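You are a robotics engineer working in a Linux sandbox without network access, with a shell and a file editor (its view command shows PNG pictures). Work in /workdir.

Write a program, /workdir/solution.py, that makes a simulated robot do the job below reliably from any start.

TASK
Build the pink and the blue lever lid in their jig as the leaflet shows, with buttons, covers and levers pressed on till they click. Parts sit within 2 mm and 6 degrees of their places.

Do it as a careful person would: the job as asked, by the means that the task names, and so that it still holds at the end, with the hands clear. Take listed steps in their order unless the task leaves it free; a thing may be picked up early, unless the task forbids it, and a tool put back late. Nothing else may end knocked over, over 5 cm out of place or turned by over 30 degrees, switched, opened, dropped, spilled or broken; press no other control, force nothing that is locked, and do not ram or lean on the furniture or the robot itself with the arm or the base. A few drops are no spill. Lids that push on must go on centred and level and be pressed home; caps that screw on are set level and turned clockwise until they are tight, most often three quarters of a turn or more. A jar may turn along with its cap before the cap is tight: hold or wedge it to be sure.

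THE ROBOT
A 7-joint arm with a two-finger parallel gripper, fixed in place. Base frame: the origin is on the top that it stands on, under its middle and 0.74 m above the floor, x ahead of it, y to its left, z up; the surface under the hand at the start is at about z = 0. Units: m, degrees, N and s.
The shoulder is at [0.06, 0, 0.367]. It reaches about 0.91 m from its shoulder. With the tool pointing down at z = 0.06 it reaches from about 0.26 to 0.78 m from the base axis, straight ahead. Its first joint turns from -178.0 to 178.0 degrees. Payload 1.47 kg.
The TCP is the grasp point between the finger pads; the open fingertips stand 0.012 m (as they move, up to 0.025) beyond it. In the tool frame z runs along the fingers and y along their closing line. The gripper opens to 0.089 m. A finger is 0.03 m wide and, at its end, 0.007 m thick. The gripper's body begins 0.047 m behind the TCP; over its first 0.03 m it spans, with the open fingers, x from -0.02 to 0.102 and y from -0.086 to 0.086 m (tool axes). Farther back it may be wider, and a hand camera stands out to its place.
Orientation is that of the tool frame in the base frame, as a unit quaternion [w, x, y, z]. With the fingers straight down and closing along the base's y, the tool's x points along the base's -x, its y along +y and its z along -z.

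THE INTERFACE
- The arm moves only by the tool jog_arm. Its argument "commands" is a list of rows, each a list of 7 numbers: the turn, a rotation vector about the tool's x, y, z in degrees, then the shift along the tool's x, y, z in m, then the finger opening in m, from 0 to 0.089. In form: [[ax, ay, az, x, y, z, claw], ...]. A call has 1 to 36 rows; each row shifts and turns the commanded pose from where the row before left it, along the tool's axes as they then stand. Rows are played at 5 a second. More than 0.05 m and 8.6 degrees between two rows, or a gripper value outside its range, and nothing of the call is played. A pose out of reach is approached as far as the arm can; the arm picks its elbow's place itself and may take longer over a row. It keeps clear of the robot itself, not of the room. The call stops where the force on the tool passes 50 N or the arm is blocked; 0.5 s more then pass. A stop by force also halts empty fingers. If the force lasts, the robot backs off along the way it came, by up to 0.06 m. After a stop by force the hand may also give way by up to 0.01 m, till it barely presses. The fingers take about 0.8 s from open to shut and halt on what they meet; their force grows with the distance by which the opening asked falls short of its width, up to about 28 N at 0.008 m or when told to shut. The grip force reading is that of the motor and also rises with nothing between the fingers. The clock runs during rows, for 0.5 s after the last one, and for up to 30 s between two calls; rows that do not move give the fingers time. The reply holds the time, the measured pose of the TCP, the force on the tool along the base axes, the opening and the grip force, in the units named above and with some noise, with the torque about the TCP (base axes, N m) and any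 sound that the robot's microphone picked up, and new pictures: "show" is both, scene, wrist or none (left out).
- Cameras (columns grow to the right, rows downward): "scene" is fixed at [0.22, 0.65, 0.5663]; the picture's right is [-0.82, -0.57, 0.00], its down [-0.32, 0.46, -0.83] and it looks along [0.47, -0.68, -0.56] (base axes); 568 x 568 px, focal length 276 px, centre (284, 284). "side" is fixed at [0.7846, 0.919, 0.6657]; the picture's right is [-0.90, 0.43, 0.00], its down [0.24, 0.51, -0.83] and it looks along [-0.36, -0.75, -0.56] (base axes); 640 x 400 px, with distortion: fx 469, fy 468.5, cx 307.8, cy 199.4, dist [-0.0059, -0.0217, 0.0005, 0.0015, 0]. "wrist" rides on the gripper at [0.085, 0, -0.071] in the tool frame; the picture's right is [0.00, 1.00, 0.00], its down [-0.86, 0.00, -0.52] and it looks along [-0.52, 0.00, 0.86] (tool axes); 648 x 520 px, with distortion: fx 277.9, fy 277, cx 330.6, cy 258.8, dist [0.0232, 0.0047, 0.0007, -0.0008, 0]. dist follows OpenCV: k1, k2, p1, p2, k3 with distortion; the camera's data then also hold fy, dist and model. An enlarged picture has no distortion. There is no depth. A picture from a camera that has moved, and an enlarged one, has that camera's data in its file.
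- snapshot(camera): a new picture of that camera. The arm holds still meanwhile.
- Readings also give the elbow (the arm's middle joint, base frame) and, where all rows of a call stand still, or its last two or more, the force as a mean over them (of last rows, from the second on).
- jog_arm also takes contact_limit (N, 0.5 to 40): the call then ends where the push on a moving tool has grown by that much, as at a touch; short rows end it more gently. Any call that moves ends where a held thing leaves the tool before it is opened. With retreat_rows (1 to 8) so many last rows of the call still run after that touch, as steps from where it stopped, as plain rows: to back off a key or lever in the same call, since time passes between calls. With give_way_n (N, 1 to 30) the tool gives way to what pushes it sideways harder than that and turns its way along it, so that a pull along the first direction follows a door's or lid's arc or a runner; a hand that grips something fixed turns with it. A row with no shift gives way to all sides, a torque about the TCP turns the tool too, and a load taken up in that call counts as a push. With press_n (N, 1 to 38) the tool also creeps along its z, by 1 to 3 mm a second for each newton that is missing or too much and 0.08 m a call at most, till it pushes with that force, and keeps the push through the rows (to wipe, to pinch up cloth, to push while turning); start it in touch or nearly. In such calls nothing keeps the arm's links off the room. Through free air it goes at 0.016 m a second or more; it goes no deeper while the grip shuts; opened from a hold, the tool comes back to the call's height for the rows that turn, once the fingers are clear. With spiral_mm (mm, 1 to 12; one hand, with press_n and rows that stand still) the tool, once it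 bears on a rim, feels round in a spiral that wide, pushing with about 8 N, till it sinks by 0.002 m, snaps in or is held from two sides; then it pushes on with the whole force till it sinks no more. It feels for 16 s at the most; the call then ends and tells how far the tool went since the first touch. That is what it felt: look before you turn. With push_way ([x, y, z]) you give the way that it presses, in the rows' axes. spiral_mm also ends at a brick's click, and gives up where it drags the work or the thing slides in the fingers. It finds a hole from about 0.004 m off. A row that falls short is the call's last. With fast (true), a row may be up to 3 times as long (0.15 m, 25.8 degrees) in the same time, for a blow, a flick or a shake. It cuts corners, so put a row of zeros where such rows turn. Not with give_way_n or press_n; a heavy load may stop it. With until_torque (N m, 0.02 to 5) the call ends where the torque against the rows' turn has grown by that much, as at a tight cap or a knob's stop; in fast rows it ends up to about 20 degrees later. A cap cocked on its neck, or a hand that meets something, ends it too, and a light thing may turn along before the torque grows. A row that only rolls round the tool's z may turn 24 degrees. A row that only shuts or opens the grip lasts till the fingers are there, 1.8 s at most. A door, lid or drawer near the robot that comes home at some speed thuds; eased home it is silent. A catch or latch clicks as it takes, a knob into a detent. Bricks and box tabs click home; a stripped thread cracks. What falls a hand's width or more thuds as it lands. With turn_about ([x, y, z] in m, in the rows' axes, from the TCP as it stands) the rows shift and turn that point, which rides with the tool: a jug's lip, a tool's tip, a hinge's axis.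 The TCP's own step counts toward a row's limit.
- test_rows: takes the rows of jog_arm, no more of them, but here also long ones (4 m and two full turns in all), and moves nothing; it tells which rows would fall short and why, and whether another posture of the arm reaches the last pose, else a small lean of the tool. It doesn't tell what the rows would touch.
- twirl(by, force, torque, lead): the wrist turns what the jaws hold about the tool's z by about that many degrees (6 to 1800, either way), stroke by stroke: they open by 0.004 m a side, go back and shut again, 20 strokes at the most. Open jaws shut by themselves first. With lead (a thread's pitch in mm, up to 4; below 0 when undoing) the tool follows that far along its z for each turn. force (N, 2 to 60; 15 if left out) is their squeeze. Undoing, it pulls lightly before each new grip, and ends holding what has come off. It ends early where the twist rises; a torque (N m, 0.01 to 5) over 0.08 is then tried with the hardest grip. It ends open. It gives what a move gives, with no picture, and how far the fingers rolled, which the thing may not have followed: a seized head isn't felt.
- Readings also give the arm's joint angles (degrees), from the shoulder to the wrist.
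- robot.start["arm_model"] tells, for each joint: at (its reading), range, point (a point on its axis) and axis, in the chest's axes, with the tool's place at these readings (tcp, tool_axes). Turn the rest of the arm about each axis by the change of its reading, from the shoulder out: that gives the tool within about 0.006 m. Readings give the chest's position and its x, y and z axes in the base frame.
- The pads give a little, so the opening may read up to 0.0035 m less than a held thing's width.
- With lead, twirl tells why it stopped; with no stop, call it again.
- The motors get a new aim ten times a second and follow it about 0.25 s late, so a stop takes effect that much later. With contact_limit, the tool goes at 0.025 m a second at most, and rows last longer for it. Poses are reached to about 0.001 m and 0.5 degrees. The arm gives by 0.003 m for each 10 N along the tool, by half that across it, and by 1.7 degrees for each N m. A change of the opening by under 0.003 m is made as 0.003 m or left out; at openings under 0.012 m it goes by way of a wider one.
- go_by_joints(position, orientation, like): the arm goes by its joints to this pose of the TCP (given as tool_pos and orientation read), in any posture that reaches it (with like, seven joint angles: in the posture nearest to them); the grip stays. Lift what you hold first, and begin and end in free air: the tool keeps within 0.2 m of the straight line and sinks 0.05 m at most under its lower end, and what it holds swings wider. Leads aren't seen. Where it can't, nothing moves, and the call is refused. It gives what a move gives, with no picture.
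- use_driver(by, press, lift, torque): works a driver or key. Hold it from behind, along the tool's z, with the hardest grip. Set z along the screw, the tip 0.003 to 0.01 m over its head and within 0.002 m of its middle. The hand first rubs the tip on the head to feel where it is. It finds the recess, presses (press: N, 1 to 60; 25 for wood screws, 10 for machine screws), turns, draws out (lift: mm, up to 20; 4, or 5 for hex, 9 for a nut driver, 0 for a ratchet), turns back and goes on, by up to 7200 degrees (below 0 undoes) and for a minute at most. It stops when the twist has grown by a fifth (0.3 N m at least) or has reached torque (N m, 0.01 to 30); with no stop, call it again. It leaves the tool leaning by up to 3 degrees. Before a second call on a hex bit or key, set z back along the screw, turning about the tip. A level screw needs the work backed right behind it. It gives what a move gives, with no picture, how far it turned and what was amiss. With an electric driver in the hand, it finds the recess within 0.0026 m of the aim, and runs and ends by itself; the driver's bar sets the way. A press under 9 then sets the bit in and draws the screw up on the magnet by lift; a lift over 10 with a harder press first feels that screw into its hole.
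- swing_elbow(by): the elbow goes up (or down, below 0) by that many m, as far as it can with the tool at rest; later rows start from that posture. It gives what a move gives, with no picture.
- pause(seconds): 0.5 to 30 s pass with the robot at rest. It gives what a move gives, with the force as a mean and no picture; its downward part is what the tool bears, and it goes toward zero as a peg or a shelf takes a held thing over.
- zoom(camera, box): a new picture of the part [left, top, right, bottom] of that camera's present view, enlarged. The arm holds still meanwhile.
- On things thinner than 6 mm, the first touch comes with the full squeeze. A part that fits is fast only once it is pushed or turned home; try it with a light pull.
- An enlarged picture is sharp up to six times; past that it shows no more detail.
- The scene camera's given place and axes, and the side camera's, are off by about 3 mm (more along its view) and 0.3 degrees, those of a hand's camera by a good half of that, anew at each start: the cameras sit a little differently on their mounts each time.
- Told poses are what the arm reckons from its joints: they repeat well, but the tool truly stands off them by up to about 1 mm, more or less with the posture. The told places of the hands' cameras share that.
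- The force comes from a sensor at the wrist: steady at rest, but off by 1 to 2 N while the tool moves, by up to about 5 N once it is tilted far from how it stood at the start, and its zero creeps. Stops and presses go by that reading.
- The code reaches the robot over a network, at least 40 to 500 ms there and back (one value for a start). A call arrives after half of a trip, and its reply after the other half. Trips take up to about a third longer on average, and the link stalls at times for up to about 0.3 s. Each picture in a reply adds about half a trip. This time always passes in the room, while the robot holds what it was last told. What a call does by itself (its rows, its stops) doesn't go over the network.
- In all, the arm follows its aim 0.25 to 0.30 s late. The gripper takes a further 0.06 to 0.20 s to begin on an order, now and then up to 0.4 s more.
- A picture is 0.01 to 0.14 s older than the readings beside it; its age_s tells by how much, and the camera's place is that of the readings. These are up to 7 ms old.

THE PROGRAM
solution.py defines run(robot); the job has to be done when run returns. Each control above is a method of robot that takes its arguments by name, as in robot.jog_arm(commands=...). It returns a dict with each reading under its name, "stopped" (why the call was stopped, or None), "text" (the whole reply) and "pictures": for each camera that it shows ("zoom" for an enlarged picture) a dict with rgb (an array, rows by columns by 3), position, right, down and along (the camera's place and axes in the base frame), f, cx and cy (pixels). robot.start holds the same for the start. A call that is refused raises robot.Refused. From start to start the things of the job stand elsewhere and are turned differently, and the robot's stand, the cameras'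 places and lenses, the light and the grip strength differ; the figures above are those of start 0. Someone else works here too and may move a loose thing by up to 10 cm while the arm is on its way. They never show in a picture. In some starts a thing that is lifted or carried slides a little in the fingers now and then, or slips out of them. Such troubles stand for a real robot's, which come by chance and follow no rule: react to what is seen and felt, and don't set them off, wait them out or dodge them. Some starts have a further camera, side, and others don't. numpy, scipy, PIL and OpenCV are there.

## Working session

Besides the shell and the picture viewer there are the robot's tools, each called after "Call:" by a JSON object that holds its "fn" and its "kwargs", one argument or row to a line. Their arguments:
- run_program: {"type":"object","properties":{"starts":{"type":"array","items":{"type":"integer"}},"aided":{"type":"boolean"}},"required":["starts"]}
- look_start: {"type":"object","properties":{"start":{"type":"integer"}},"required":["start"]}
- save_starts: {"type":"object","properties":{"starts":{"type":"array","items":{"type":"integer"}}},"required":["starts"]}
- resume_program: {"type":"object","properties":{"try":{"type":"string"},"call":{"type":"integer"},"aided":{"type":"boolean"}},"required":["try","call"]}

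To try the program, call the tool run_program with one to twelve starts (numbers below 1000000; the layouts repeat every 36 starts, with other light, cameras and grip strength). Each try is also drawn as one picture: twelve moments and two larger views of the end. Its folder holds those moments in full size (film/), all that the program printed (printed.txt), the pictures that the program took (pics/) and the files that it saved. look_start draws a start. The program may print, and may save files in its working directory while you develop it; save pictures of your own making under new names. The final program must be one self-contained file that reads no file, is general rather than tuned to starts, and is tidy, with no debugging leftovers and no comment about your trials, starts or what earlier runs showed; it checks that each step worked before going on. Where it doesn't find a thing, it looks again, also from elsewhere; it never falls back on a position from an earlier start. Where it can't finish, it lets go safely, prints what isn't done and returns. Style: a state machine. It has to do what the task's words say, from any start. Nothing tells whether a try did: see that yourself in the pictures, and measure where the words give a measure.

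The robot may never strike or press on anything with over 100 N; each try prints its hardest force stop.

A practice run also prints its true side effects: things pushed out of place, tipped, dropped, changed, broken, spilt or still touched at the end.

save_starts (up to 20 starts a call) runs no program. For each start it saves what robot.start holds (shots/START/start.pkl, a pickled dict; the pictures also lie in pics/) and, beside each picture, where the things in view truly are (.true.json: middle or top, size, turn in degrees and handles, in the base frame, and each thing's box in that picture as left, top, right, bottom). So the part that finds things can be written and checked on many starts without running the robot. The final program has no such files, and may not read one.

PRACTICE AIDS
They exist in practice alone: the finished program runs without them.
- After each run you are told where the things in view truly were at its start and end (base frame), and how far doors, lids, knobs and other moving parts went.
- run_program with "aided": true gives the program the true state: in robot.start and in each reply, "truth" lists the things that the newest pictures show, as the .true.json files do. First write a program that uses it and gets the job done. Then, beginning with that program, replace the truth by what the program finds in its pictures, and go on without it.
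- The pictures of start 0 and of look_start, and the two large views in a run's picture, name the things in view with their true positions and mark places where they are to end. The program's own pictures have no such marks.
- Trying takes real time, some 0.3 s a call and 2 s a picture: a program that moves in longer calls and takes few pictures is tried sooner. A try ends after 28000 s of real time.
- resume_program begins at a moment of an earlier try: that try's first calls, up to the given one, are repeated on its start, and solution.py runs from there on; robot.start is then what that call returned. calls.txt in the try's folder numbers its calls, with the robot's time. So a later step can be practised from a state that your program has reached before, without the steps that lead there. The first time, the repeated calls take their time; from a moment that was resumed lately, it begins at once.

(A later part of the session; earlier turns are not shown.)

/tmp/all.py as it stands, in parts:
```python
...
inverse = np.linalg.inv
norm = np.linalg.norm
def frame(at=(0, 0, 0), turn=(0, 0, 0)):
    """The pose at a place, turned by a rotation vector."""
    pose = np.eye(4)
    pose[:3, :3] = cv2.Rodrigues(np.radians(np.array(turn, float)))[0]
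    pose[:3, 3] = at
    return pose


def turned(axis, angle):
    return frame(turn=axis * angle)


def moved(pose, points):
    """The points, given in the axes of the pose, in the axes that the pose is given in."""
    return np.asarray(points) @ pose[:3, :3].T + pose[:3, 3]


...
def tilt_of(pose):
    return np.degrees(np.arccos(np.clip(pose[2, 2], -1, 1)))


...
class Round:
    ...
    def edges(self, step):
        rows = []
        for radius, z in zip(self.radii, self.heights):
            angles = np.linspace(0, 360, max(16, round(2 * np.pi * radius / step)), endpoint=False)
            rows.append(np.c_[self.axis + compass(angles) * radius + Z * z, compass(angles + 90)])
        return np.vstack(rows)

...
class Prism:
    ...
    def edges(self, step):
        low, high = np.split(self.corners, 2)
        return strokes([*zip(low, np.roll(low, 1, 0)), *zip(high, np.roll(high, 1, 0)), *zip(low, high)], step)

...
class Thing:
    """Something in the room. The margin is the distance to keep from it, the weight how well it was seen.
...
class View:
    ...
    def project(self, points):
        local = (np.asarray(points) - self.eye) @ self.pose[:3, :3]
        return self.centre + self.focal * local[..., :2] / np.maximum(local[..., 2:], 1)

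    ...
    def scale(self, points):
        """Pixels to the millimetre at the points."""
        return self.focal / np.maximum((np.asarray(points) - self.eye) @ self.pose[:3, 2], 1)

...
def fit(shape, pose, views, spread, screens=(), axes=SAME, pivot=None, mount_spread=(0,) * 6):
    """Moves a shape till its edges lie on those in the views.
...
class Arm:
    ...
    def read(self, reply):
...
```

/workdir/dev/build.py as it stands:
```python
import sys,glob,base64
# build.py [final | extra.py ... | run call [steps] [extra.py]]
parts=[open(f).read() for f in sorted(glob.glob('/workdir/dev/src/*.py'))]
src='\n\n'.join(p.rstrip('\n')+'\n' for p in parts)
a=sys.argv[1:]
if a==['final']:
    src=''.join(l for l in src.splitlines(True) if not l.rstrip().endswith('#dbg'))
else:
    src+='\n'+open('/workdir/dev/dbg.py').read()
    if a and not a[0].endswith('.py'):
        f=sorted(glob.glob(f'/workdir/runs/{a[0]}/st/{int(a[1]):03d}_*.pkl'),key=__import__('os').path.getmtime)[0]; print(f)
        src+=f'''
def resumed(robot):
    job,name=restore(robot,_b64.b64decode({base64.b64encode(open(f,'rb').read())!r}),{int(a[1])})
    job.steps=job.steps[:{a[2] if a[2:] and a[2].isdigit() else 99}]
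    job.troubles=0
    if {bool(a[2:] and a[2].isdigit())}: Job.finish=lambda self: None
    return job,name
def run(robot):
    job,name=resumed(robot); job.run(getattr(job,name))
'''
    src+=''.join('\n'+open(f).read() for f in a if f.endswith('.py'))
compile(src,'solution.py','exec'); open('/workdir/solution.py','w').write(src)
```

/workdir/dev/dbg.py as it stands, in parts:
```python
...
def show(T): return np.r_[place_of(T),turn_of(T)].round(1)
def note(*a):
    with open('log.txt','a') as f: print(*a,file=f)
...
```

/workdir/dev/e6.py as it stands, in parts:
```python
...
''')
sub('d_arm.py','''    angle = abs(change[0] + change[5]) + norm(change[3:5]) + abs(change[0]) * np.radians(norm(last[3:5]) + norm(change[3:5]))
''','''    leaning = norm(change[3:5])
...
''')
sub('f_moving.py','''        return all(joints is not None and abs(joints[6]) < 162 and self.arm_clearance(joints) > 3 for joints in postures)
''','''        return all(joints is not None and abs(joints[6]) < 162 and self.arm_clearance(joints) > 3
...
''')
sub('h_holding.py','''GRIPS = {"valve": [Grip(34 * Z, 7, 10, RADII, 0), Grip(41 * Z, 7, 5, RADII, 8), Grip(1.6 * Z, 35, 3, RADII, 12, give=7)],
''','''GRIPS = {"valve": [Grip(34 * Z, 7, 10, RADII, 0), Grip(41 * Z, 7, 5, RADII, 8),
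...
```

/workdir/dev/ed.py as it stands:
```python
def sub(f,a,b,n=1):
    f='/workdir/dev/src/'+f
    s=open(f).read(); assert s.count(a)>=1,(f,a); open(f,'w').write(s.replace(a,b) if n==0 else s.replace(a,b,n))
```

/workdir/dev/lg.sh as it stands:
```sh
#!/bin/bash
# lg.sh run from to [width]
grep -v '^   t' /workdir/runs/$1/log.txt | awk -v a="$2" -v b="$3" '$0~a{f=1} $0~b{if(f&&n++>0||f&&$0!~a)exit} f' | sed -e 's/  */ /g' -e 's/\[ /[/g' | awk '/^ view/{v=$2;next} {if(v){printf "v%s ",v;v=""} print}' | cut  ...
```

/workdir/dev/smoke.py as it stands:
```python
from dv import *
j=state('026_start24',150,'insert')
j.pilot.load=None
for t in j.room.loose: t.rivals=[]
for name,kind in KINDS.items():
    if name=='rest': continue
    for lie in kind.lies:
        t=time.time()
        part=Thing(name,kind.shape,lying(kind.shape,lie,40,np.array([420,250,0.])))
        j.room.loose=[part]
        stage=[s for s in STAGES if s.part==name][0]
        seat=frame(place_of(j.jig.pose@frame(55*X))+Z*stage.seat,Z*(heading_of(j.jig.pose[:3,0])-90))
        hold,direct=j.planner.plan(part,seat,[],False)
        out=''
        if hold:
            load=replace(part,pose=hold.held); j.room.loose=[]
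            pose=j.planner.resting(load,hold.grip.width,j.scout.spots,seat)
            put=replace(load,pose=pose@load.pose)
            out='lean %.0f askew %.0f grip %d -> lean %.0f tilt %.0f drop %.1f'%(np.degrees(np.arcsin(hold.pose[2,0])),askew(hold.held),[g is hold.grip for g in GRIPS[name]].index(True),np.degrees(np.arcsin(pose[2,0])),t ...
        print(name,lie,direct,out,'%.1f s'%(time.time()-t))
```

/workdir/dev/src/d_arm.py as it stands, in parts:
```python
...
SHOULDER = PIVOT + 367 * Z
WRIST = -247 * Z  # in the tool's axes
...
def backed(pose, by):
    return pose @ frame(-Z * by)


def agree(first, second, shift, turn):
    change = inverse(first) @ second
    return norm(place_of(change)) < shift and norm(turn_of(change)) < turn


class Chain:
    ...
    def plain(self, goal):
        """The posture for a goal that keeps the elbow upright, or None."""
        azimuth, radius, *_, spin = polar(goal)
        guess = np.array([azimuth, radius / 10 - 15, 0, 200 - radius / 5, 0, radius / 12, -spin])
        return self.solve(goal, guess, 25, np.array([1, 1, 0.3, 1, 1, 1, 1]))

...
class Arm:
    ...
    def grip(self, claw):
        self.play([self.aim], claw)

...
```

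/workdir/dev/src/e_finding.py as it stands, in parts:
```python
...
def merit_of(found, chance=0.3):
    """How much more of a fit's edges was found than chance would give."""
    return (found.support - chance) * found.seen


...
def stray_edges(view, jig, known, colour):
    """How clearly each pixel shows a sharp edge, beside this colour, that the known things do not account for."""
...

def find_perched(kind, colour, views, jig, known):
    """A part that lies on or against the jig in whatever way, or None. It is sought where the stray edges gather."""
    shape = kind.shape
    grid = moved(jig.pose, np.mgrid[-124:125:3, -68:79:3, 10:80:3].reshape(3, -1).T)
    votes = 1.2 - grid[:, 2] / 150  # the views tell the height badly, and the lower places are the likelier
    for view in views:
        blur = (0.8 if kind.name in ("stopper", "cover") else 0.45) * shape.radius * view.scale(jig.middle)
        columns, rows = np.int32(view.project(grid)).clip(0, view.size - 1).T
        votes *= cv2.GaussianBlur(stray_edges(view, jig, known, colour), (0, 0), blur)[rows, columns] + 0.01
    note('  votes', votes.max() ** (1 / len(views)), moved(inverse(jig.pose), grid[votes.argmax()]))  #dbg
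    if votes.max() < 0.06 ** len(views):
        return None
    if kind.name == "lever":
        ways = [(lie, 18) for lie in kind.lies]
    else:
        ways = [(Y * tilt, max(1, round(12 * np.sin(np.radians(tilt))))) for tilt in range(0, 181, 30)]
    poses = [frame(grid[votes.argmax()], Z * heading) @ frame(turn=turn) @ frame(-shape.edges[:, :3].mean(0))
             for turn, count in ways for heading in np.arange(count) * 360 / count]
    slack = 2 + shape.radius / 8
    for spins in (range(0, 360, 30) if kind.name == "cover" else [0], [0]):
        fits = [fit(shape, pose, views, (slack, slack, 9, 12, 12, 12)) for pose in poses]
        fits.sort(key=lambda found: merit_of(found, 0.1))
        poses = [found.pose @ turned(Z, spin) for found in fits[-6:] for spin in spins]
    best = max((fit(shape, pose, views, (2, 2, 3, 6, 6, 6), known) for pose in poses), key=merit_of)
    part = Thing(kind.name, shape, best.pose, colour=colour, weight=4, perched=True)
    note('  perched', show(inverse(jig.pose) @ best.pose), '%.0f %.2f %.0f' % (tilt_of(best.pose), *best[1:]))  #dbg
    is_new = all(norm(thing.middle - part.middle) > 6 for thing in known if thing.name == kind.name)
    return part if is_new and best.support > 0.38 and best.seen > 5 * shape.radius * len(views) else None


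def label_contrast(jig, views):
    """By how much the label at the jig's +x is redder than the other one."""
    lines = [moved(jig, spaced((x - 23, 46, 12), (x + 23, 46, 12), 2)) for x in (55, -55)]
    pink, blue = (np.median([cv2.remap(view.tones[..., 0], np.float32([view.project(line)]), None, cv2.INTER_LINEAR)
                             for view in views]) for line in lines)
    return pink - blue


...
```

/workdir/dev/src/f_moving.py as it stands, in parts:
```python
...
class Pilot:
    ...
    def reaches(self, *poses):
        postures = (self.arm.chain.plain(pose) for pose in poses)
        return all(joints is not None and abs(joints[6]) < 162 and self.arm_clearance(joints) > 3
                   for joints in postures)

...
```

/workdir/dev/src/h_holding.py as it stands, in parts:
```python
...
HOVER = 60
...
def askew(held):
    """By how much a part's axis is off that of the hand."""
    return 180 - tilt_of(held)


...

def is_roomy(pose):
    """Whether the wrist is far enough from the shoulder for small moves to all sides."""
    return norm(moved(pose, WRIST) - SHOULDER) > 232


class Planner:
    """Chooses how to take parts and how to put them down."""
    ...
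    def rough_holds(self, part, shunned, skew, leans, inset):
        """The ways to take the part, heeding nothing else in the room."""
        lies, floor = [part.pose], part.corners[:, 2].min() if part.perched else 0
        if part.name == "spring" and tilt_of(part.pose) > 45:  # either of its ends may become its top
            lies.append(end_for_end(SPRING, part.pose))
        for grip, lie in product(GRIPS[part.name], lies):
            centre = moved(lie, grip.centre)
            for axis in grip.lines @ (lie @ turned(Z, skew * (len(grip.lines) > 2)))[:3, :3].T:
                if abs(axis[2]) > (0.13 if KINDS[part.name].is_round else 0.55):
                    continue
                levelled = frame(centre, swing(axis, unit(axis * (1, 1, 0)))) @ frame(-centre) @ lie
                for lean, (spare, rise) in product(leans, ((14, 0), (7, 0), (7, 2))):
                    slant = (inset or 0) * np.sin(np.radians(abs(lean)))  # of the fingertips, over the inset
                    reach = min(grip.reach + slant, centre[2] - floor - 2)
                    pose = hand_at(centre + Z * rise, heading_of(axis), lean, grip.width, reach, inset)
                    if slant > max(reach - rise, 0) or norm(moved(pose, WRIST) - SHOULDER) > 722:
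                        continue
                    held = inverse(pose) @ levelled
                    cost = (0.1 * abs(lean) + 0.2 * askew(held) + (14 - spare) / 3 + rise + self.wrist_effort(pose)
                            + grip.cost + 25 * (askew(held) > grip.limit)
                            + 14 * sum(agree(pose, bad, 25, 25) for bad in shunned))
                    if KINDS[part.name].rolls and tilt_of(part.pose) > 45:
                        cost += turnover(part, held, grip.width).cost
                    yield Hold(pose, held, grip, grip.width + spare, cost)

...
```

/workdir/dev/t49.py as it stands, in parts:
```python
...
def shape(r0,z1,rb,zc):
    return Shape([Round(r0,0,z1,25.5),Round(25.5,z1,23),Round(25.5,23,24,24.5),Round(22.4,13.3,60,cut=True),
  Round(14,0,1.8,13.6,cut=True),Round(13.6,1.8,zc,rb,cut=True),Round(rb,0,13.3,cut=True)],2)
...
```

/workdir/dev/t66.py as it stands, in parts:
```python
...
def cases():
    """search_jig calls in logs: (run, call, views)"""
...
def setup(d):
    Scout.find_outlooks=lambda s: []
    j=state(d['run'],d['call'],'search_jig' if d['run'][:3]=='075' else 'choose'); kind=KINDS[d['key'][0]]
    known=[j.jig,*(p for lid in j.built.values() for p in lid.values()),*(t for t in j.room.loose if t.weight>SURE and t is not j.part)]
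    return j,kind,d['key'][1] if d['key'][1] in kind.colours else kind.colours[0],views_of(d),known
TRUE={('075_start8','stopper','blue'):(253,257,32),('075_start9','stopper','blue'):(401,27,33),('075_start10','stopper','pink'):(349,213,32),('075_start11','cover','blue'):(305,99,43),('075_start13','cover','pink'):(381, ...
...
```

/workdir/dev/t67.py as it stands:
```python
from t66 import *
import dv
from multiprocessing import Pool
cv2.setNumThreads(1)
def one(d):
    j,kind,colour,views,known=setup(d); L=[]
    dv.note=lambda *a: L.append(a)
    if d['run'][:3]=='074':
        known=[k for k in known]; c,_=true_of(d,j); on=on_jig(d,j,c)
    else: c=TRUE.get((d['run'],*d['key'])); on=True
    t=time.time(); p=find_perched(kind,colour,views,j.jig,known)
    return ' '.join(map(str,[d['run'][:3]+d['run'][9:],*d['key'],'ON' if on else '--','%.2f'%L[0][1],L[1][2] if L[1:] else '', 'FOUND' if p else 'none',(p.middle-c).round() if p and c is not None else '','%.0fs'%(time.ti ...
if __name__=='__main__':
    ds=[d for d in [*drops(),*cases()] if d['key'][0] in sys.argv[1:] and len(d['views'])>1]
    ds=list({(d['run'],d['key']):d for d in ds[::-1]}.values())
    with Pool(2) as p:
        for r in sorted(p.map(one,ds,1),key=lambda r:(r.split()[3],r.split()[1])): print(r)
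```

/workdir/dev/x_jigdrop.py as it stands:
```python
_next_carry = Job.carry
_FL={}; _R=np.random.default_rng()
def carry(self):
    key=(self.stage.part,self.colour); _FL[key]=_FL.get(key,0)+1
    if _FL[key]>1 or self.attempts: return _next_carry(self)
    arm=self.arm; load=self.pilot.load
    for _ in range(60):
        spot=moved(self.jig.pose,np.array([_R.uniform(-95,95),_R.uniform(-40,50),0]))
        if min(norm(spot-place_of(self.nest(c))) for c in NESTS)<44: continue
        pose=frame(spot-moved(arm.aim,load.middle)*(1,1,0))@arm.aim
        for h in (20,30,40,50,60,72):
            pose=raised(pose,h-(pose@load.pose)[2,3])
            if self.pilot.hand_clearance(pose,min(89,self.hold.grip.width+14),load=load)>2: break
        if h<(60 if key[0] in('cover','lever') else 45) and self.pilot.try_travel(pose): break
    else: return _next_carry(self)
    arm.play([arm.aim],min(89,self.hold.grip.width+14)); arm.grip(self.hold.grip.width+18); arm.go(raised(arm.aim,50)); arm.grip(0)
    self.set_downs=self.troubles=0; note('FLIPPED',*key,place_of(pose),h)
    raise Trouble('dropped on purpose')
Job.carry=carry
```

```bash
cd /workdir/dev; cat > t68.py <<'EOF'
from t66 import *
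done=set()
for d in cases():
    k=(d['run'],*d['key'])
    if k in TRUE and k not in done and k[1]=='cover':
        done.add(k); j,kind,colour,views,known=setup(d); c=np.array(TRUE[k]); shape=kind.shape
        grid = moved(j.jig.pose, np.mgrid[-124:125:3, -68:79:3, 10:80:3].reshape(3, -1).T)
        votes=1.2-grid[:,2]/150
        for v in views:
            cc,rr=np.int32(v.project(grid)).clip(0,v.size-1).T
            votes*=cv2.GaussianBlur(stray_edges(v,j.jig,known,colour),(0,0),0.8*kind.shape.radius*v.scale(j.jig.middle))[rr,cc]+0.01
        p=grid[votes.argmax()]; print(k,p-c,shape.edges[:,:3].mean(0),shape.middle,shape.radius)
        ways = [(Y * tilt, max(1, round(12 * np.sin(np.radians(tilt))))) for tilt in range(0, 181, 30)]
        poses = [frame(p, Z * heading) @ frame(turn=turn) @ frame(-shape.edges[:, :3].mean(0)) for turn, count in ways for heading in np.arange(count) * 360 / count]
        fits=[fit(shape,q,views,(8,8,9,12,12,12)) for q in poses]
        for f in sorted(fits,key=lambda f:-merit_of(f,0.1))[:9]: print((moved(f.pose,shape.middle)-c).round(),f.pose[:3,2].round(2),'%.2f %d'%f[1:])
EOF
python3 t68.py
```

```text
('075_start11', 'cover', 'blue') [  5.3   1.8 -33. ] [ 0.3  0.  12.6] [ 1.9  0.  13.4] 34.646247993108865
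[ 2.  1. -7.] [0.2 0.5 0.8] 0.20 1798
[  9.  20. -28.] [-0.4  0.9  0. ] 0.14 1572
[  0.   5. -38.] [ 0.3 -0.9 -0.3] 0.14 1670
[ -0.  -3. -36.] [-0.2 -0.4  0.9] 0.13 1830
[ -4.   7. -27.] [0.2 0.1 1. ] 0.13 1630
[  3.  19. -29.] [-0.1  1.   0. ] 0.13 1528
[  3.  -4. -34.] [-0.7 -0.4  0.6] 0.13 1810
[ 12.  -4. -32.] [-0.9  0.5  0. ] 0.13 1566
[  3.   3. -26.] [-0.  -0.1  1. ] 0.13 1600
('075_start13', 'cover', 'pink') [  8.8  -2.5 -32. ] [ 0.3  0.  12.6] [ 1.9  0.  13.4] 34.646247993108865
[ -0.   3. -24.] [-0.6  0.8  0.1] 0.21 1564
[  9.  -3. -35.] [-0.4  0.8 -0.3] 0.17 1786
[ -0.   3. -24.] [ 0.6 -0.8 -0.1] 0.16 1708
[  6.  -2. -24.] [-0.3  0.1  0.9] 0.15 1636
[  3.  -0. -32.] [-0.7 -0.6  0.5] 0.13 1850
[  4.  -9. -24.] [ 0.1 -1.   0.2] 0.13 1590
[  7.   0. -21.] [ 0.5 -0.   0.9] 0.12 1846
[  6.  -8. -33.] [ 0.4 -0.9  0.3] 0.12 1526
[  6.  -2. -24.] [-0.1  0.1  1. ] 0.12 1512
```

```bash
cd /workdir/dev; python3 - <<'EOF'
from ed import sub
s=open('src/e_finding.py').read()
a=s.index('def find_perched'); b=s.index('def label_contrast')
s=s[:a]+'''def stray_places(kind, colour, views, jig, known):
    """The places over the jig where the views' stray edges gather: one for each height that is likely."""
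    grid = moved(jig.pose, np.mgrid[-124:125:3, -68:79:3, 18:73:18].reshape(3, -1, 4).T)
    votes = 1
    for view in views:
        blur = (0.8 if kind.name in ("stopper", "cover") else 0.45) * kind.shape.radius * view.scale(jig.middle)
        edges = cv2.GaussianBlur(stray_edges(view, jig, known, colour), (0, 0), blur) + 0.01
        votes *= cv2.remap(edges, np.float32(view.project(grid)), None, cv2.INTER_LINEAR) ** (1 / len(views))
    note('  votes', votes.max(), votes.max(1).round(3).tolist())  #dbg
    return [level[row.argmax()] for level, row in zip(grid, votes) if row.max() > max(0.06, 0.85 * votes.max())]


def find_perched(kind, colour, views, jig, known):
    """A part that lies on or against the jig in whatever way, or None."""
    shape, slack = kind.shape, 2 + kind.shape.radius / 8
    ways = [(Y * tilt, max(1, round(12 * np.sin(np.radians(tilt))))) for tilt in range(0, 181, 30)]
    if kind.name == "lever":
        ways = [(lie, 18) for lie in kind.lies]
    poses = [frame(place, Z * heading) @ frame(turn=turn) @ frame(-shape.edges[:, :3].mean(0))
             for place in stray_places(kind, colour, views, jig, known)
             for turn, count in ways for heading in np.arange(count) * 360 / count]
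    if not poses:
        return None
    for spins in (range(0, 360, 30) if kind.name == "cover" else [0], [0]):
        fits = [fit(shape, pose, views, (slack, slack, 9, 12, 12, 12)) for pose in poses]
        fits.sort(key=lambda found: merit_of(found, 0.1))
        poses = [found.pose @ turned(Z, spin) for found in fits[-6:] for spin in spins]
    best = max((fit(shape, pose, views, (2, 2, 3, 6, 6, 6), known) for pose in poses), key=merit_of)
    part = Thing(kind.name, shape, best.pose, colour=colour, weight=4, perched=True)
    note('  perched', show(inverse(jig.pose) @ best.pose), '%.0f %.2f %.0f' % (tilt_of(best.pose), *best[1:]))  #dbg
    is_new = all(norm(thing.middle - part.middle) > 6 for thing in known if thing.name == kind.name)
    return part if is_new and best.support > 0.38 and best.seen > 5 * shape.radius * len(views) else None


'''+s[b:]
open('src/e_finding.py','w').write(s)
EOF
(timeout 575 python3 t67.py cover stopper lever | sed -e 's/  */ /g' -e 's/\[ /[/g' -e 's/\. / /g' -e 's/\.\]/]/g' | awk '($4=="ON") || ($4=="--" && /FOUND/)')
```

```text
0745 cover pink -- 0.13 12 0.61 1730 FOUND [0 0 0] 72s
0742 lever pink -- 0.12 172 0.43 710 FOUND [1 0 1] 43s
07513 cover pink ON 0.11 42 0.48 1616 FOUND [1 0 0] 75s
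07511 cover blue ON 0.11 40 0.60 1676 FOUND [-0 -0 -1] 73s
07511 cover pink ON 0.13 16 0.60 1822 FOUND 71s
0745 lever blue ON 0.11 3 0.43 796 FOUND [-18 6 1] 35s
0745 lever pink ON 0.14 10 0.51 879 FOUND [1 -0 1] 37s
0759 stopper blue ON 0.11 24 0.53 1452 FOUND [-1 0 0] 36s
0759 stopper pink ON 0.19 90 0.56 922 FOUND 25s
0758 stopper blue ON 0.14 21 0.53 1406 FOUND [-1 -0 -0] 37s
0758 stopper pink ON 0.14 21 0.55 1476 FOUND 37s
07513 stopper blue ON 0.14 1 0.51 1436 FOUND 35s
07513 stopper pink ON 0.17 19 0.54 1296 FOUND 27s
07512 stopper blue ON 0.17 18 0.62 1464 FOUND 39s
07512 stopper pink ON 0.13 90 0.25 682 none 36s
07511 stopper blue ON 0.21 17 0.54 1446 FOUND 29s
07511 stopper pink ON 0.17 1 0.53 1316 FOUND 38s
07510 stopper pink ON 0.15 21 0.44 1490 FOUND [0 0 1] 40s
0743 stopper blue ON 0.19 50 0.56 1040 FOUND [0 -1 -0] 40s
```

```bash
cd /workdir/dev; python3 - <<'EOF'
from ed import sub
sub('h_holding.py','''def is_roomy(pose):
    """Whether the wrist is far enough from the shoulder for small moves to all sides."""
    return norm(moved(pose, WRIST) - SHOULDER) > 232


''','')
sub('d_arm.py','''def agree(first, second, shift, turn):''','''def stretch(pose):
    """How far the wrist is from the shoulder."""
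    return norm(moved(pose, WRIST) - SHOULDER)


def is_roomy(pose):
    """Whether the arm has room for small moves to all sides; more folded than that, it tends to swing its elbow."""
    return stretch(pose) > 232


def agree(first, second, shift, turn):''')
sub('h_holding.py','''norm(moved(pose, WRIST) - SHOULDER) > 722''','''stretch(pose) > 722''')
sub('h_holding.py','''                            + grip.cost + 25 * (askew(held) > grip.limit)
''','''                            + grip.cost + 25 * (askew(held) > grip.limit) + max(0, 222 - stretch(backed(pose, HOVER)))
''')
sub('f_moving.py','''        postures = (self.arm.chain.plain(pose) for pose in poses)
''','''        postures = (self.arm.chain.plain(pose) if stretch(pose) > 190 else None for pose in poses)
''')
EOF
grep -n -E 'seen.*spring' /workdir/runs/075_start12/log.txt | tail -2 | sed -e 's/  */ /g' | cut -c1-200; grep -E 'STATE choose spring blue' /workdir/runs/075_start12/log.txt | head -4; grep -n -A12 'STATE grasp spring pink' /workdir/runs/075_start12/log.txt | head -16 | sed -e 's/  */ /g' -e 's/J \[[^]]*\]//' | cut -c1-130
```

```text
1557: seen spring wire [129.2 33.8 0. 0. 0. -30. ] (197, 0.81, 0.86, 0.34) w2.6; doubts
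1563: seen spring wire [129. 34.4 0. 0. 0. 150. ] (155, 0.88, 0.74, 0.32) w1.6; doubts
STATE choose spring blue 566 s call 452
STATE choose spring blue 667 s call 514
STATE choose spring blue 677 s call 515
STATE choose spring blue 744 s call 552
621:STATE grasp spring pink 487 s call 382
622- t594.2 [ 3. 161.2 88. -12.7 25.1 26.9]  F [-0.7 -0.3 1.1] g26.9 
623- t597.5 [ -2.6 136.6 34.5 -15.1 23.9 32.4]  F [-0.7 0. 1.5] g26.9 
624- t598.8 [ -2.6 136.6 34.5 -15.1 23.9 32.4]  F [-0.8 -0.1 1.3] g0.0 
625-grasped 0.0 [ 0.4 0.4 0.4 0.2 -0.2 0.1]
626- t600.0 [ -2.6 136.6 34.5 -15.1 23.9 32.4]  F [-0.8 -0.1 1.3] g26.9 
627- t601.1 [ 3.1 160.8 87.7 -12.6 25.1 26.9]  F [-0.4 -0.3 1.1] g26.9 
628-TROUBLE the fingers did not close on it 
629-STATE recover spring pink 492 s call 387
630- t602.2 [ 3.1 161. 87.4 -12.6 25.3 26.8]  F [-0.5 -0.4 1.1] g26.9 
631-STATE choose spring pink 493 s call 388
632-plan spring [195.1 -6.4 0. 0. 0. 0. ] [ -2.7 136.4 35. -1.3 28. 2.7] open 26.5 cost 8.7 False
633-STATE approach spring pink 495 s call 388
--
651:STATE grasp spring pink 501 s call 396
652- t616.2 [ 34. 755.7 33.8 1.3 -13.9 6.2]  F [-0.4 -0.2 1.2] g26.9 
```

```bash
cd /workdir/dev; sed -i "s/if _FL\[key\]>1 or self.attempts: return/if _FL[key]>1 or self.attempts or key[0] in ('valve','seal','button'): return/" x_jigdrop.py; python3 smoke.py | wc -l; python3 build.py x_jigdrop.py; awk 'length>120 && !/#dbg/' src/*.py
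```

```text
40
```

Call:
{"fn": "run_program", "kwargs": {
  "starts": [14,15,16,17],
  "aided": true
}}

```text
start 14: the program ran to its end; ended at 1727 s after 809 calls; force stops 0; side effects: none; picture: runs/076_start14/film.png
truly, at the start (base frame, m): lid valve middle [0.42, 0.258, 0.023], turned -151.0 degrees; valve seal middle [0.499, 0.453, 0.006], turned 10.0 degrees; lid stopper middle [0.185, 0.475, 0.012], turned 126.0 degrees; valve spring middle [0.354, 0.239, 0.008], turned -177.0 degrees; lid valve middle [0.398, -0.026, 0.023], turned 58.0 degrees; valve seal middle [0.423, 0.155, 0.006], turned -62.0 degrees; lid stopper middle [0.28, -0.117, 0.012], turned 167.0 degrees; valve spring middle [0.324, 0.038, 0.008], turned 141.0 degrees; valve button middle [0.307, 0.289, 0.006], turned -170.0 degrees; lid cover middle [0.41, 0.594, 0.014], turned -110.0 degrees; lid lever middle [0.306, 0.335, 0.005], turned -166.0 degrees; valve button middle [0.326, -0.041, 0.006], turned -68.0 degrees; lid cover middle [0.375, -0.283, 0.014], turned 22.0 degrees; lid lever middle [0.474, -0.113, 0.005], turned -108.0 degrees; leaflet middle [0.575, 0.158, 0.133], turned -89.0 degrees
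truly, at the end (base frame, m): lid valve middle [0.265, 0.215, 0.035], turned -135.0 degrees; valve seal middle [0.265, 0.105, 0.022], turned -12.0 degrees; lid stopper middle [0.266, 0.215, 0.032], turned 134.0 degrees; valve spring middle [0.266, 0.105, 0.041], turned -20.0 degrees; lid valve middle [0.266, 0.105, 0.035], turned 76.0 degrees; valve seal middle [0.265, 0.215, 0.022], turned -50.0 degrees; lid stopper middle [0.265, 0.105, 0.032], turned 160.0 degrees; valve spring middle [0.266, 0.215, 0.041], turned -179.0 degrees; valve button middle [0.265, 0.215, 0.056], turned -171.0 degrees; lid cover middle [0.268, 0.215, 0.052], turned 0.0 degrees; lid lever middle [0.306, 0.335, 0.005], turned -166.0 degrees; valve button middle [0.266, 0.105, 0.056], turned -8.0 degrees; lid cover middle [0.154, 0.11, 0.014], turned -37.0 degrees; lid lever middle [0.474, -0.113, 0.005], turned -108.0 degrees; leaflet middle [0.575, 0.158, 0.133], turned -89.0 degrees
stopper of the pink lid: dropped on purpose
stopper of the blue lid: dropped on purpose
spring of the pink lid: dropped on purpose
spring of the blue lid: a move ended early (the held thing left the tool; the commanded pose is now the measured one)
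spring of the blue lid: dropped on purpose
cover of the pink lid: dropped on purpose
cover of the blue lid: dropped on purpose
cover of the blue lid: the hand cannot get at it
cover of the blue lid: the hand cannot get at it
cover of the blue lid: the hand cannot get at it
cover of the blue lid: the hand cannot get at it
cover of the blue lid: the hand cannot get at it
cover of the blue lid: the hand cannot get at it
Not done: cover of the blue lid, lever of the pink lid, lever of the blue lid

start 15: the program ran to its end; ended at 1212 s after 657 calls; force stops 0; side effects: none; picture: runs/076_start15/film.png
truly, at the start (base frame, m): lid valve middle [0.44, -0.017, 0.023], turned -31.0 degrees; valve seal middle [0.635, 0.253, 0.006], turned -75.0 degrees; lid stopper middle [0.567, 0.061, 0.012], turned 26.0 degrees; valve spring middle [0.374, -0.04, 0.008], turned 123.0 degrees; lid valve middle [0.513, 0.009, 0.023], turned -148.0 degrees; valve seal middle [0.477, -0.068, 0.006], turned -111.0 degrees; lid stopper middle [0.408, -0.105, 0.012], turned 152.0 degrees; valve spring middle [0.294, -0.105, 0.008], turned 36.0 degrees; valve button middle [0.723, 0.134, 0.006], turned -24.0 degrees; lid cover middle [0.406, 0.299, 0.014], turned 175.0 degrees; lid lever middle [0.67, 0.124, 0.005], turned -33.0 degrees; valve button middle [0.303, -0.065, 0.006], turned -69.0 degrees; lid cover middle [0.34, -0.19, 0.014], turned -36.0 degrees; lid lever middle [0.236, -0.305, 0.005], turned 83.0 degrees
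truly, at the end (base frame, m): 
stopper of the pink lid: dropped on purpose
stopper of the blue lid: dropped on purpose
spring of the pink lid: dropped on purpose
spring of the blue lid: dropped on purpose
spring of the blue lid: it is nowhere to be seen
spring of the blue lid: it is nowhere to be seen
spring of the blue lid: it is nowhere to be seen
Not done: spring of the blue lid, button of the pink lid, button of the blue lid, cover of the pink lid, cover of the blue lid, lever of the pink lid, lever of the blue lid

start 16: the program ran to its end; ended at 1474 s after 859 calls; force stops 0; side effects: none; picture: runs/076_start16/film.png
truly, at the start (base frame, m): lid valve middle [0.727, 0.295, 0.023], turned 170.0 degrees; valve seal middle [0.618, 0.462, 0.006], turned 53.0 degrees; lid stopper middle [0.484, 0.23, 0.012], turned 111.0 degrees; valve spring middle [0.557, 0.334, 0.008], turned -150.0 degrees; lid valve middle [0.358, 0.078, 0.023], turned -73.0 degrees; valve seal middle [0.203, -0.229, 0.006], turned -94.0 degrees; lid stopper middle [0.454, 0.087, 0.012], turned 100.0 degrees; valve spring middle [0.278, 0.026, 0.008], turned 87.0 degrees; valve button middle [0.559, 0.25, 0.006], turned -31.0 degrees; lid cover middle [0.453, 0.429, 0.014], turned 124.0 degrees; lid lever middle [0.582, 0.441, 0.005], turned -14.0 degrees; valve button middle [0.27, -0.128, 0.006], turned 22.0 degrees; lid cover middle [0.313, -0.047, 0.014], turned 149.0 degrees; lid lever middle [0.229, 0.114, 0.012], turned -110.0 degrees
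truly, at the end (base frame, m): lid valve middle [0.297, 0.135, 0.035], turned 174.0 degrees; valve seal middle [0.381, 0.201, 0.033], turned 24.0 degrees; lid stopper middle [0.377, 0.207, 0.039], turned 91.0 degrees; valve spring middle [0.296, 0.134, 0.041], turned -153.0 degrees; lid valve middle [0.376, 0.211, 0.041], turned -95.0 degrees; valve seal middle [0.297, 0.135, 0.022], turned -8.0 degrees; lid stopper middle [0.296, 0.134, 0.032], turned 120.0 degrees; valve spring middle [0.374, 0.215, 0.044], turned 46.0 degrees; valve button middle [0.369, 0.226, 0.053], turned -35.0 degrees; lid cover middle [0.37, 0.221, 0.053], turned -84.0 degrees; lid lever middle [0.364, 0.242, 0.042], turned -84.0 degrees; valve button middle [0.297, 0.135, 0.056], turned 90.0 degrees; lid cover middle [0.298, 0.133, 0.052], turned -43.0 degrees; lid lever middle [0.282, 0.148, 0.063], turned -43.0 degrees; leaflet middle [0.558, -0.049, 0.133], turned -135.0 degrees
stopper of the pink lid: dropped on purpose
stopper of the blue lid: dropped on purpose
spring of the pink lid: dropped on purpose
spring of the blue lid: dropped on purpose
cover of the pink lid: dropped on purpose
cover of the pink lid: it is held back to front
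cover of the blue lid: dropped on purpose
lever of the pink lid: dropped on purpose
lever of the blue lid: the hand cannot get at it
lever of the blue lid: the hand cannot get at it
lever of the blue lid: the hand cannot get at it
lever of the blue lid: dropped on purpose
Not seen in its place: cover of the pink lid, lever of the pink lid

start 17: the program ran to its end; ended at 963 s after 513 calls; force stops 0; side effects: none; picture: runs/076_start17/film.png
truly, at the start (base frame, m): lid valve middle [0.482, -0.105, 0.023], turned -10.0 degrees; valve seal middle [0.708, 0.31, 0.006], turned -27.0 degrees; lid stopper middle [0.503, 0.14, 0.012], turned 99.0 degrees; valve spring middle [0.577, 0.189, 0.008], turned 33.0 degrees; lid valve middle [0.132, -0.381, 0.023], turned -47.0 degrees; valve seal middle [0.406, -0.191, 0.006], turned -34.0 degrees; lid stopper middle [0.553, 0.013, 0.012], turned 57.0 degrees; valve spring middle [0.359, -0.428, 0.008], turned 162.0 degrees; valve button middle [0.647, 0.165, 0.006], turned 46.0 degrees; lid cover middle [0.778, 0.075, 0.014], turned -106.0 degrees; lid lever middle [0.582, 0.106, 0.005], turned 150.0 degrees; valve button middle [0.358, -0.147, 0.006], turned 24.0 degrees; lid cover middle [0.274, -0.2, 0.014], turned -55.0 degrees; lid lever middle [0.318, -0.356, 0.005], turned -40.0 degrees
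truly, at the end (base frame, m): lid valve middle [0.411, 0.035, 0.035], turned 0.0 degrees; valve seal middle [0.332, -0.043, 0.022], turned -62.0 degrees; lid stopper middle [0.411, 0.035, 0.032], turned 123.0 degrees; valve spring middle [0.325, 0.007, 0.02], turned 37.0 degrees; lid valve middle [0.332, -0.043, 0.035], turned 28.0 degrees; valve seal middle [0.411, 0.035, 0.022], turned 1.0 degrees; lid stopper middle [0.332, -0.042, 0.032], turned 47.0 degrees; valve spring middle [0.411, 0.035, 0.041], turned -140.0 degrees; valve button middle [0.647, 0.165, 0.006], turned 46.0 degrees; lid cover middle [0.778, 0.075, 0.014], turned -106.0 degrees; lid lever middle [0.582, 0.106, 0.005], turned 150.0 degrees; valve button middle [0.358, -0.147, 0.006], turned 24.0 degrees; lid cover middle [0.274, -0.2, 0.014], turned -55.0 degrees; lid lever middle [0.318, -0.356, 0.005], turned -40.0 degrees
stopper of the pink lid: dropped on purpose
stopper of the blue lid: dropped on purpose
spring of the pink lid: dropped on purpose
spring of the blue lid: it is not where it seemed to be
spring of the blue lid: it is nowhere to be seen
spring of the blue lid: it is nowhere to be seen
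spring of the blue lid: it is not where it seemed to be
spring of the blue lid: it is not where it seemed to be
Not done: spring of the blue lid, button of the pink lid, button of the blue lid, cover of the pink lid, cover of the blue lid, lever of the pink lid, lever of the blue lid
```

```bash
cd /workdir/runs; for d in 076_start15 076_start17; do echo == $d; awk '/FLIPPED spring blue/{f=1} f' $d/log.txt | grep -E '^(FLIPPED|  votes|  perched|  follow|STATE search|   view)' | awk '/view/{v=$2; next} {print "v"v, $0}' | sed -e 's/  */ /g' -e 's/\[ /[/g' | cut -c1-130 | head -8; done; echo; cd /workdir/dev; ./lg.sh 076_start16 'STATE choose lever blue' 'XXX' 150 | grep -v -E '^v[0-9]+ +seen|^STATE (choose|recover)' | head -50
```

```text
== 076_start15
v FLIPPED spring blue [284.7 42.7 61. ] 30
v STATE search_jig spring blue 512 s call 335
v62 votes 0.3330661 [0.3330000042915344, 0.17800000309944153, 0.08799999952316284, 0.05900000035762787]
v62 perched [-77.9 46.8 17.3 -43.1 86.1 40.6] 94 0.36 331
v86 STATE search_jig spring blue 657 s call 443
v89 votes 0.34403974 [0.3440000116825104, 0.20000000298023224, 0.08500000089406967, 0.05299999937415123]
v89 perched [-77.3 46.5 19.1 -43.4 85.6 41.4] 93 0.36 328
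v115 STATE search_jig spring blue 810 s call 551
== 076_start17

plan lever [230.8 110.9 4.1 8.2 0.3 -110.8] [30.7 193. 33. -8.6 11. 38.1] open 21 cost 25.2 False
STATE approach lever blue 1068 s call 657
v102  stereo [214.1 89.3 2. -5.1 -3.3 -122.7] 0.73; [73. 70. 70. 18. 15. 14. 21. 22. 21. 42. 27. 29.]
TROUBLE the hand cannot get at it 
STATE inspect lever blue 1091 s call 675
v105  stereo [214.9 89. 2.4 -5.1 -3. -122.8] 0.77; [77. 75. 75. 29. 33. 24. 33. 31. 22. 62. 61. 59.]
TROUBLE the hand cannot get at it 
STATE search_jig lever blue 1105 s call 686
v108  votes 0.13578287 [0.13600000739097595, 0.13199999928474426, 0.11400000005960464, 0.09099999815225601]
 perched [-145.6 26. 2.9 -7.6 -2.7 -167.9] 5 0.65 496
STATE inspect lever blue 1131 s call 699
v111  stereo [215. 88.6 2.1 -5.1 -3.1 -122.8] 0.80; [80. 78. 78. 28. 34. 25. 32. 30. 27. 62. 62. 61.]
TROUBLE the hand cannot get at it 
STATE search_jig lever blue 1146 s call 710
v114  votes 0.13465486 [0.13500000536441803, 0.13099999725818634, 0.11400000005960464, 0.09099999815225601]
 perched [-144.7 26.4 4.9 -8.6 16. -167.5] 12 0.51 480
STATE inspect lever blue 1171 s call 723
v117  stereo [214.8 89. 2.8 -5.1 -2.9 -122.8] 0.74; [74. 72. 72. 30. 33. 33. 31. 29. 34. 61. 60. 61.]
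plan lever [214.8 89. 2.8 -5.1 -2.9 -122.8] [32.8 198.3 30.3 -1.7 3.6 24.4] open 24.8 cost 14.3 True
STATE approach lever blue 1184 s call 733
v119  stereo [214.1 89.5 2.4 -5.1 -3.1 -122.8] 0.77; [77. 73. 73. 20. 21. 18. 22. 24. 23. 47. 46. 43.]
plan lever [214.1 89.5 2.4 -5.1 -3.1 -122.8] [33. 197.9 29.9 -1.6 3.7 24.1] open 24.8 cost 13.1 True
STATE grasp lever blue 1198 s call 746
grasped 18.1 [0.1 -0.1 0. 0.1 0. 0. ]
STATE carry lever blue 1202 s call 749
FLIPPED lever blue [371.5 283.6 67.5] 40
TROUBLE dropped on purpose 
STATE search_jig lever blue 1225 s call 757
v122  votes 0.12470298 [0.11800000071525574, 0.125, 0.12300000339746475, 0.10599999874830246]
 perched [51.5 83. 7.8 26.6 172.4 -4. ] 174 0.55 874
plan lever [313.5 269.4 7.8 -41.3 168.9 -0.5] [47. 370.7 26.9 -37.7 13.3 -109.4] open 79.8 cost 50.6 False
STATE approach lever blue 1254 s call 767
v123  follow [313.4 270.2 7.8 -41.1 169. -0.5] 0.73
plan lever [313.4 270.2 7.8 -41.1 169. -0.5] [47.1 371.2 26.9 -37.7 13.4 -109.6] open 79.8 cost 49.7 False
STATE grasp lever blue 1266 s call 772
grasped 66.8 [-0.3 0.6 -0.4 0. 0.1 -0.1]
STATE set_down lever blue 1270 s call 775
 way Turnover(lean=np.float64(-50.0), roll=0, tilt=None, cost=0)
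REFUSED [90.2 34.5 -3.9 124. -47.4 61. -22.7] True
v125  stereo [252.7 358. 11.3 -75.8 -54.3 59.7] 0.54; [24. 32. 33. 29. 40. 32. 44. 54. 54. 23. 25. 27.]
plan lever [252.7 358. 11.3 -75.8 -54.3 59.7] [62.2 414.3 35. -0. -0. 11.3] open 17.2 cost 18.8 False
STATE approach lever blue 1290 s call 791
v127  stereo [252.4 358.5 8.3 -78.1 -55.9 59.3] 0.51; [23. 26. 23. 34. 32. 26. 42. 51. 33. 24. 27. 23.]
plan lever [252.4 358.5 8.3 -78.1 -55.9 59.3] [62.3 414.6 31.9 -0. -0. 11.7] open 17.2 cost 18.0 False
STATE grasp lever blue 1298 s call 800
grasped 4.1000000000000005 [-0.2 -0.4 -0. -0.2 0. -0.2]
STATE set_down lever blue 1302 s call 804
 way Turnover(lean=np.float64(2.771942132594436), roll=np.float64(40.0), tilt=None, cost=0)
v129  stereo [269.8 373.8 2.8 6.4 -1.8 148.6] 0.63; [63. 59. 33. 18. 28. 19. 20. 28. 21. 36. 36. 18.]
plan lever [269.8 373.8 2.8 6.4 -1.8 148.6] [57. 428.5 27.8 0. -0. 91.7] open 31.8 cost 1.1 True
```

```bash
cd /workdir/dev; wc -l src/*.py; grep -n "0.38" src/*.py
```

```text
   209 src/a_geometry.py
   140 src/b_things.py
   241 src/c_vision.py
   224 src/d_arm.py
   316 src/e_finding.py
   163 src/f_moving.py
   152 src/g_scouting.py
   231 src/h_holding.py
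   521 src/i_job.py
  2197 total
src/e_finding.py:302:    return part if is_new and best.support > 0.38 and best.seen > 5 * shape.radius * len(views) else None
```

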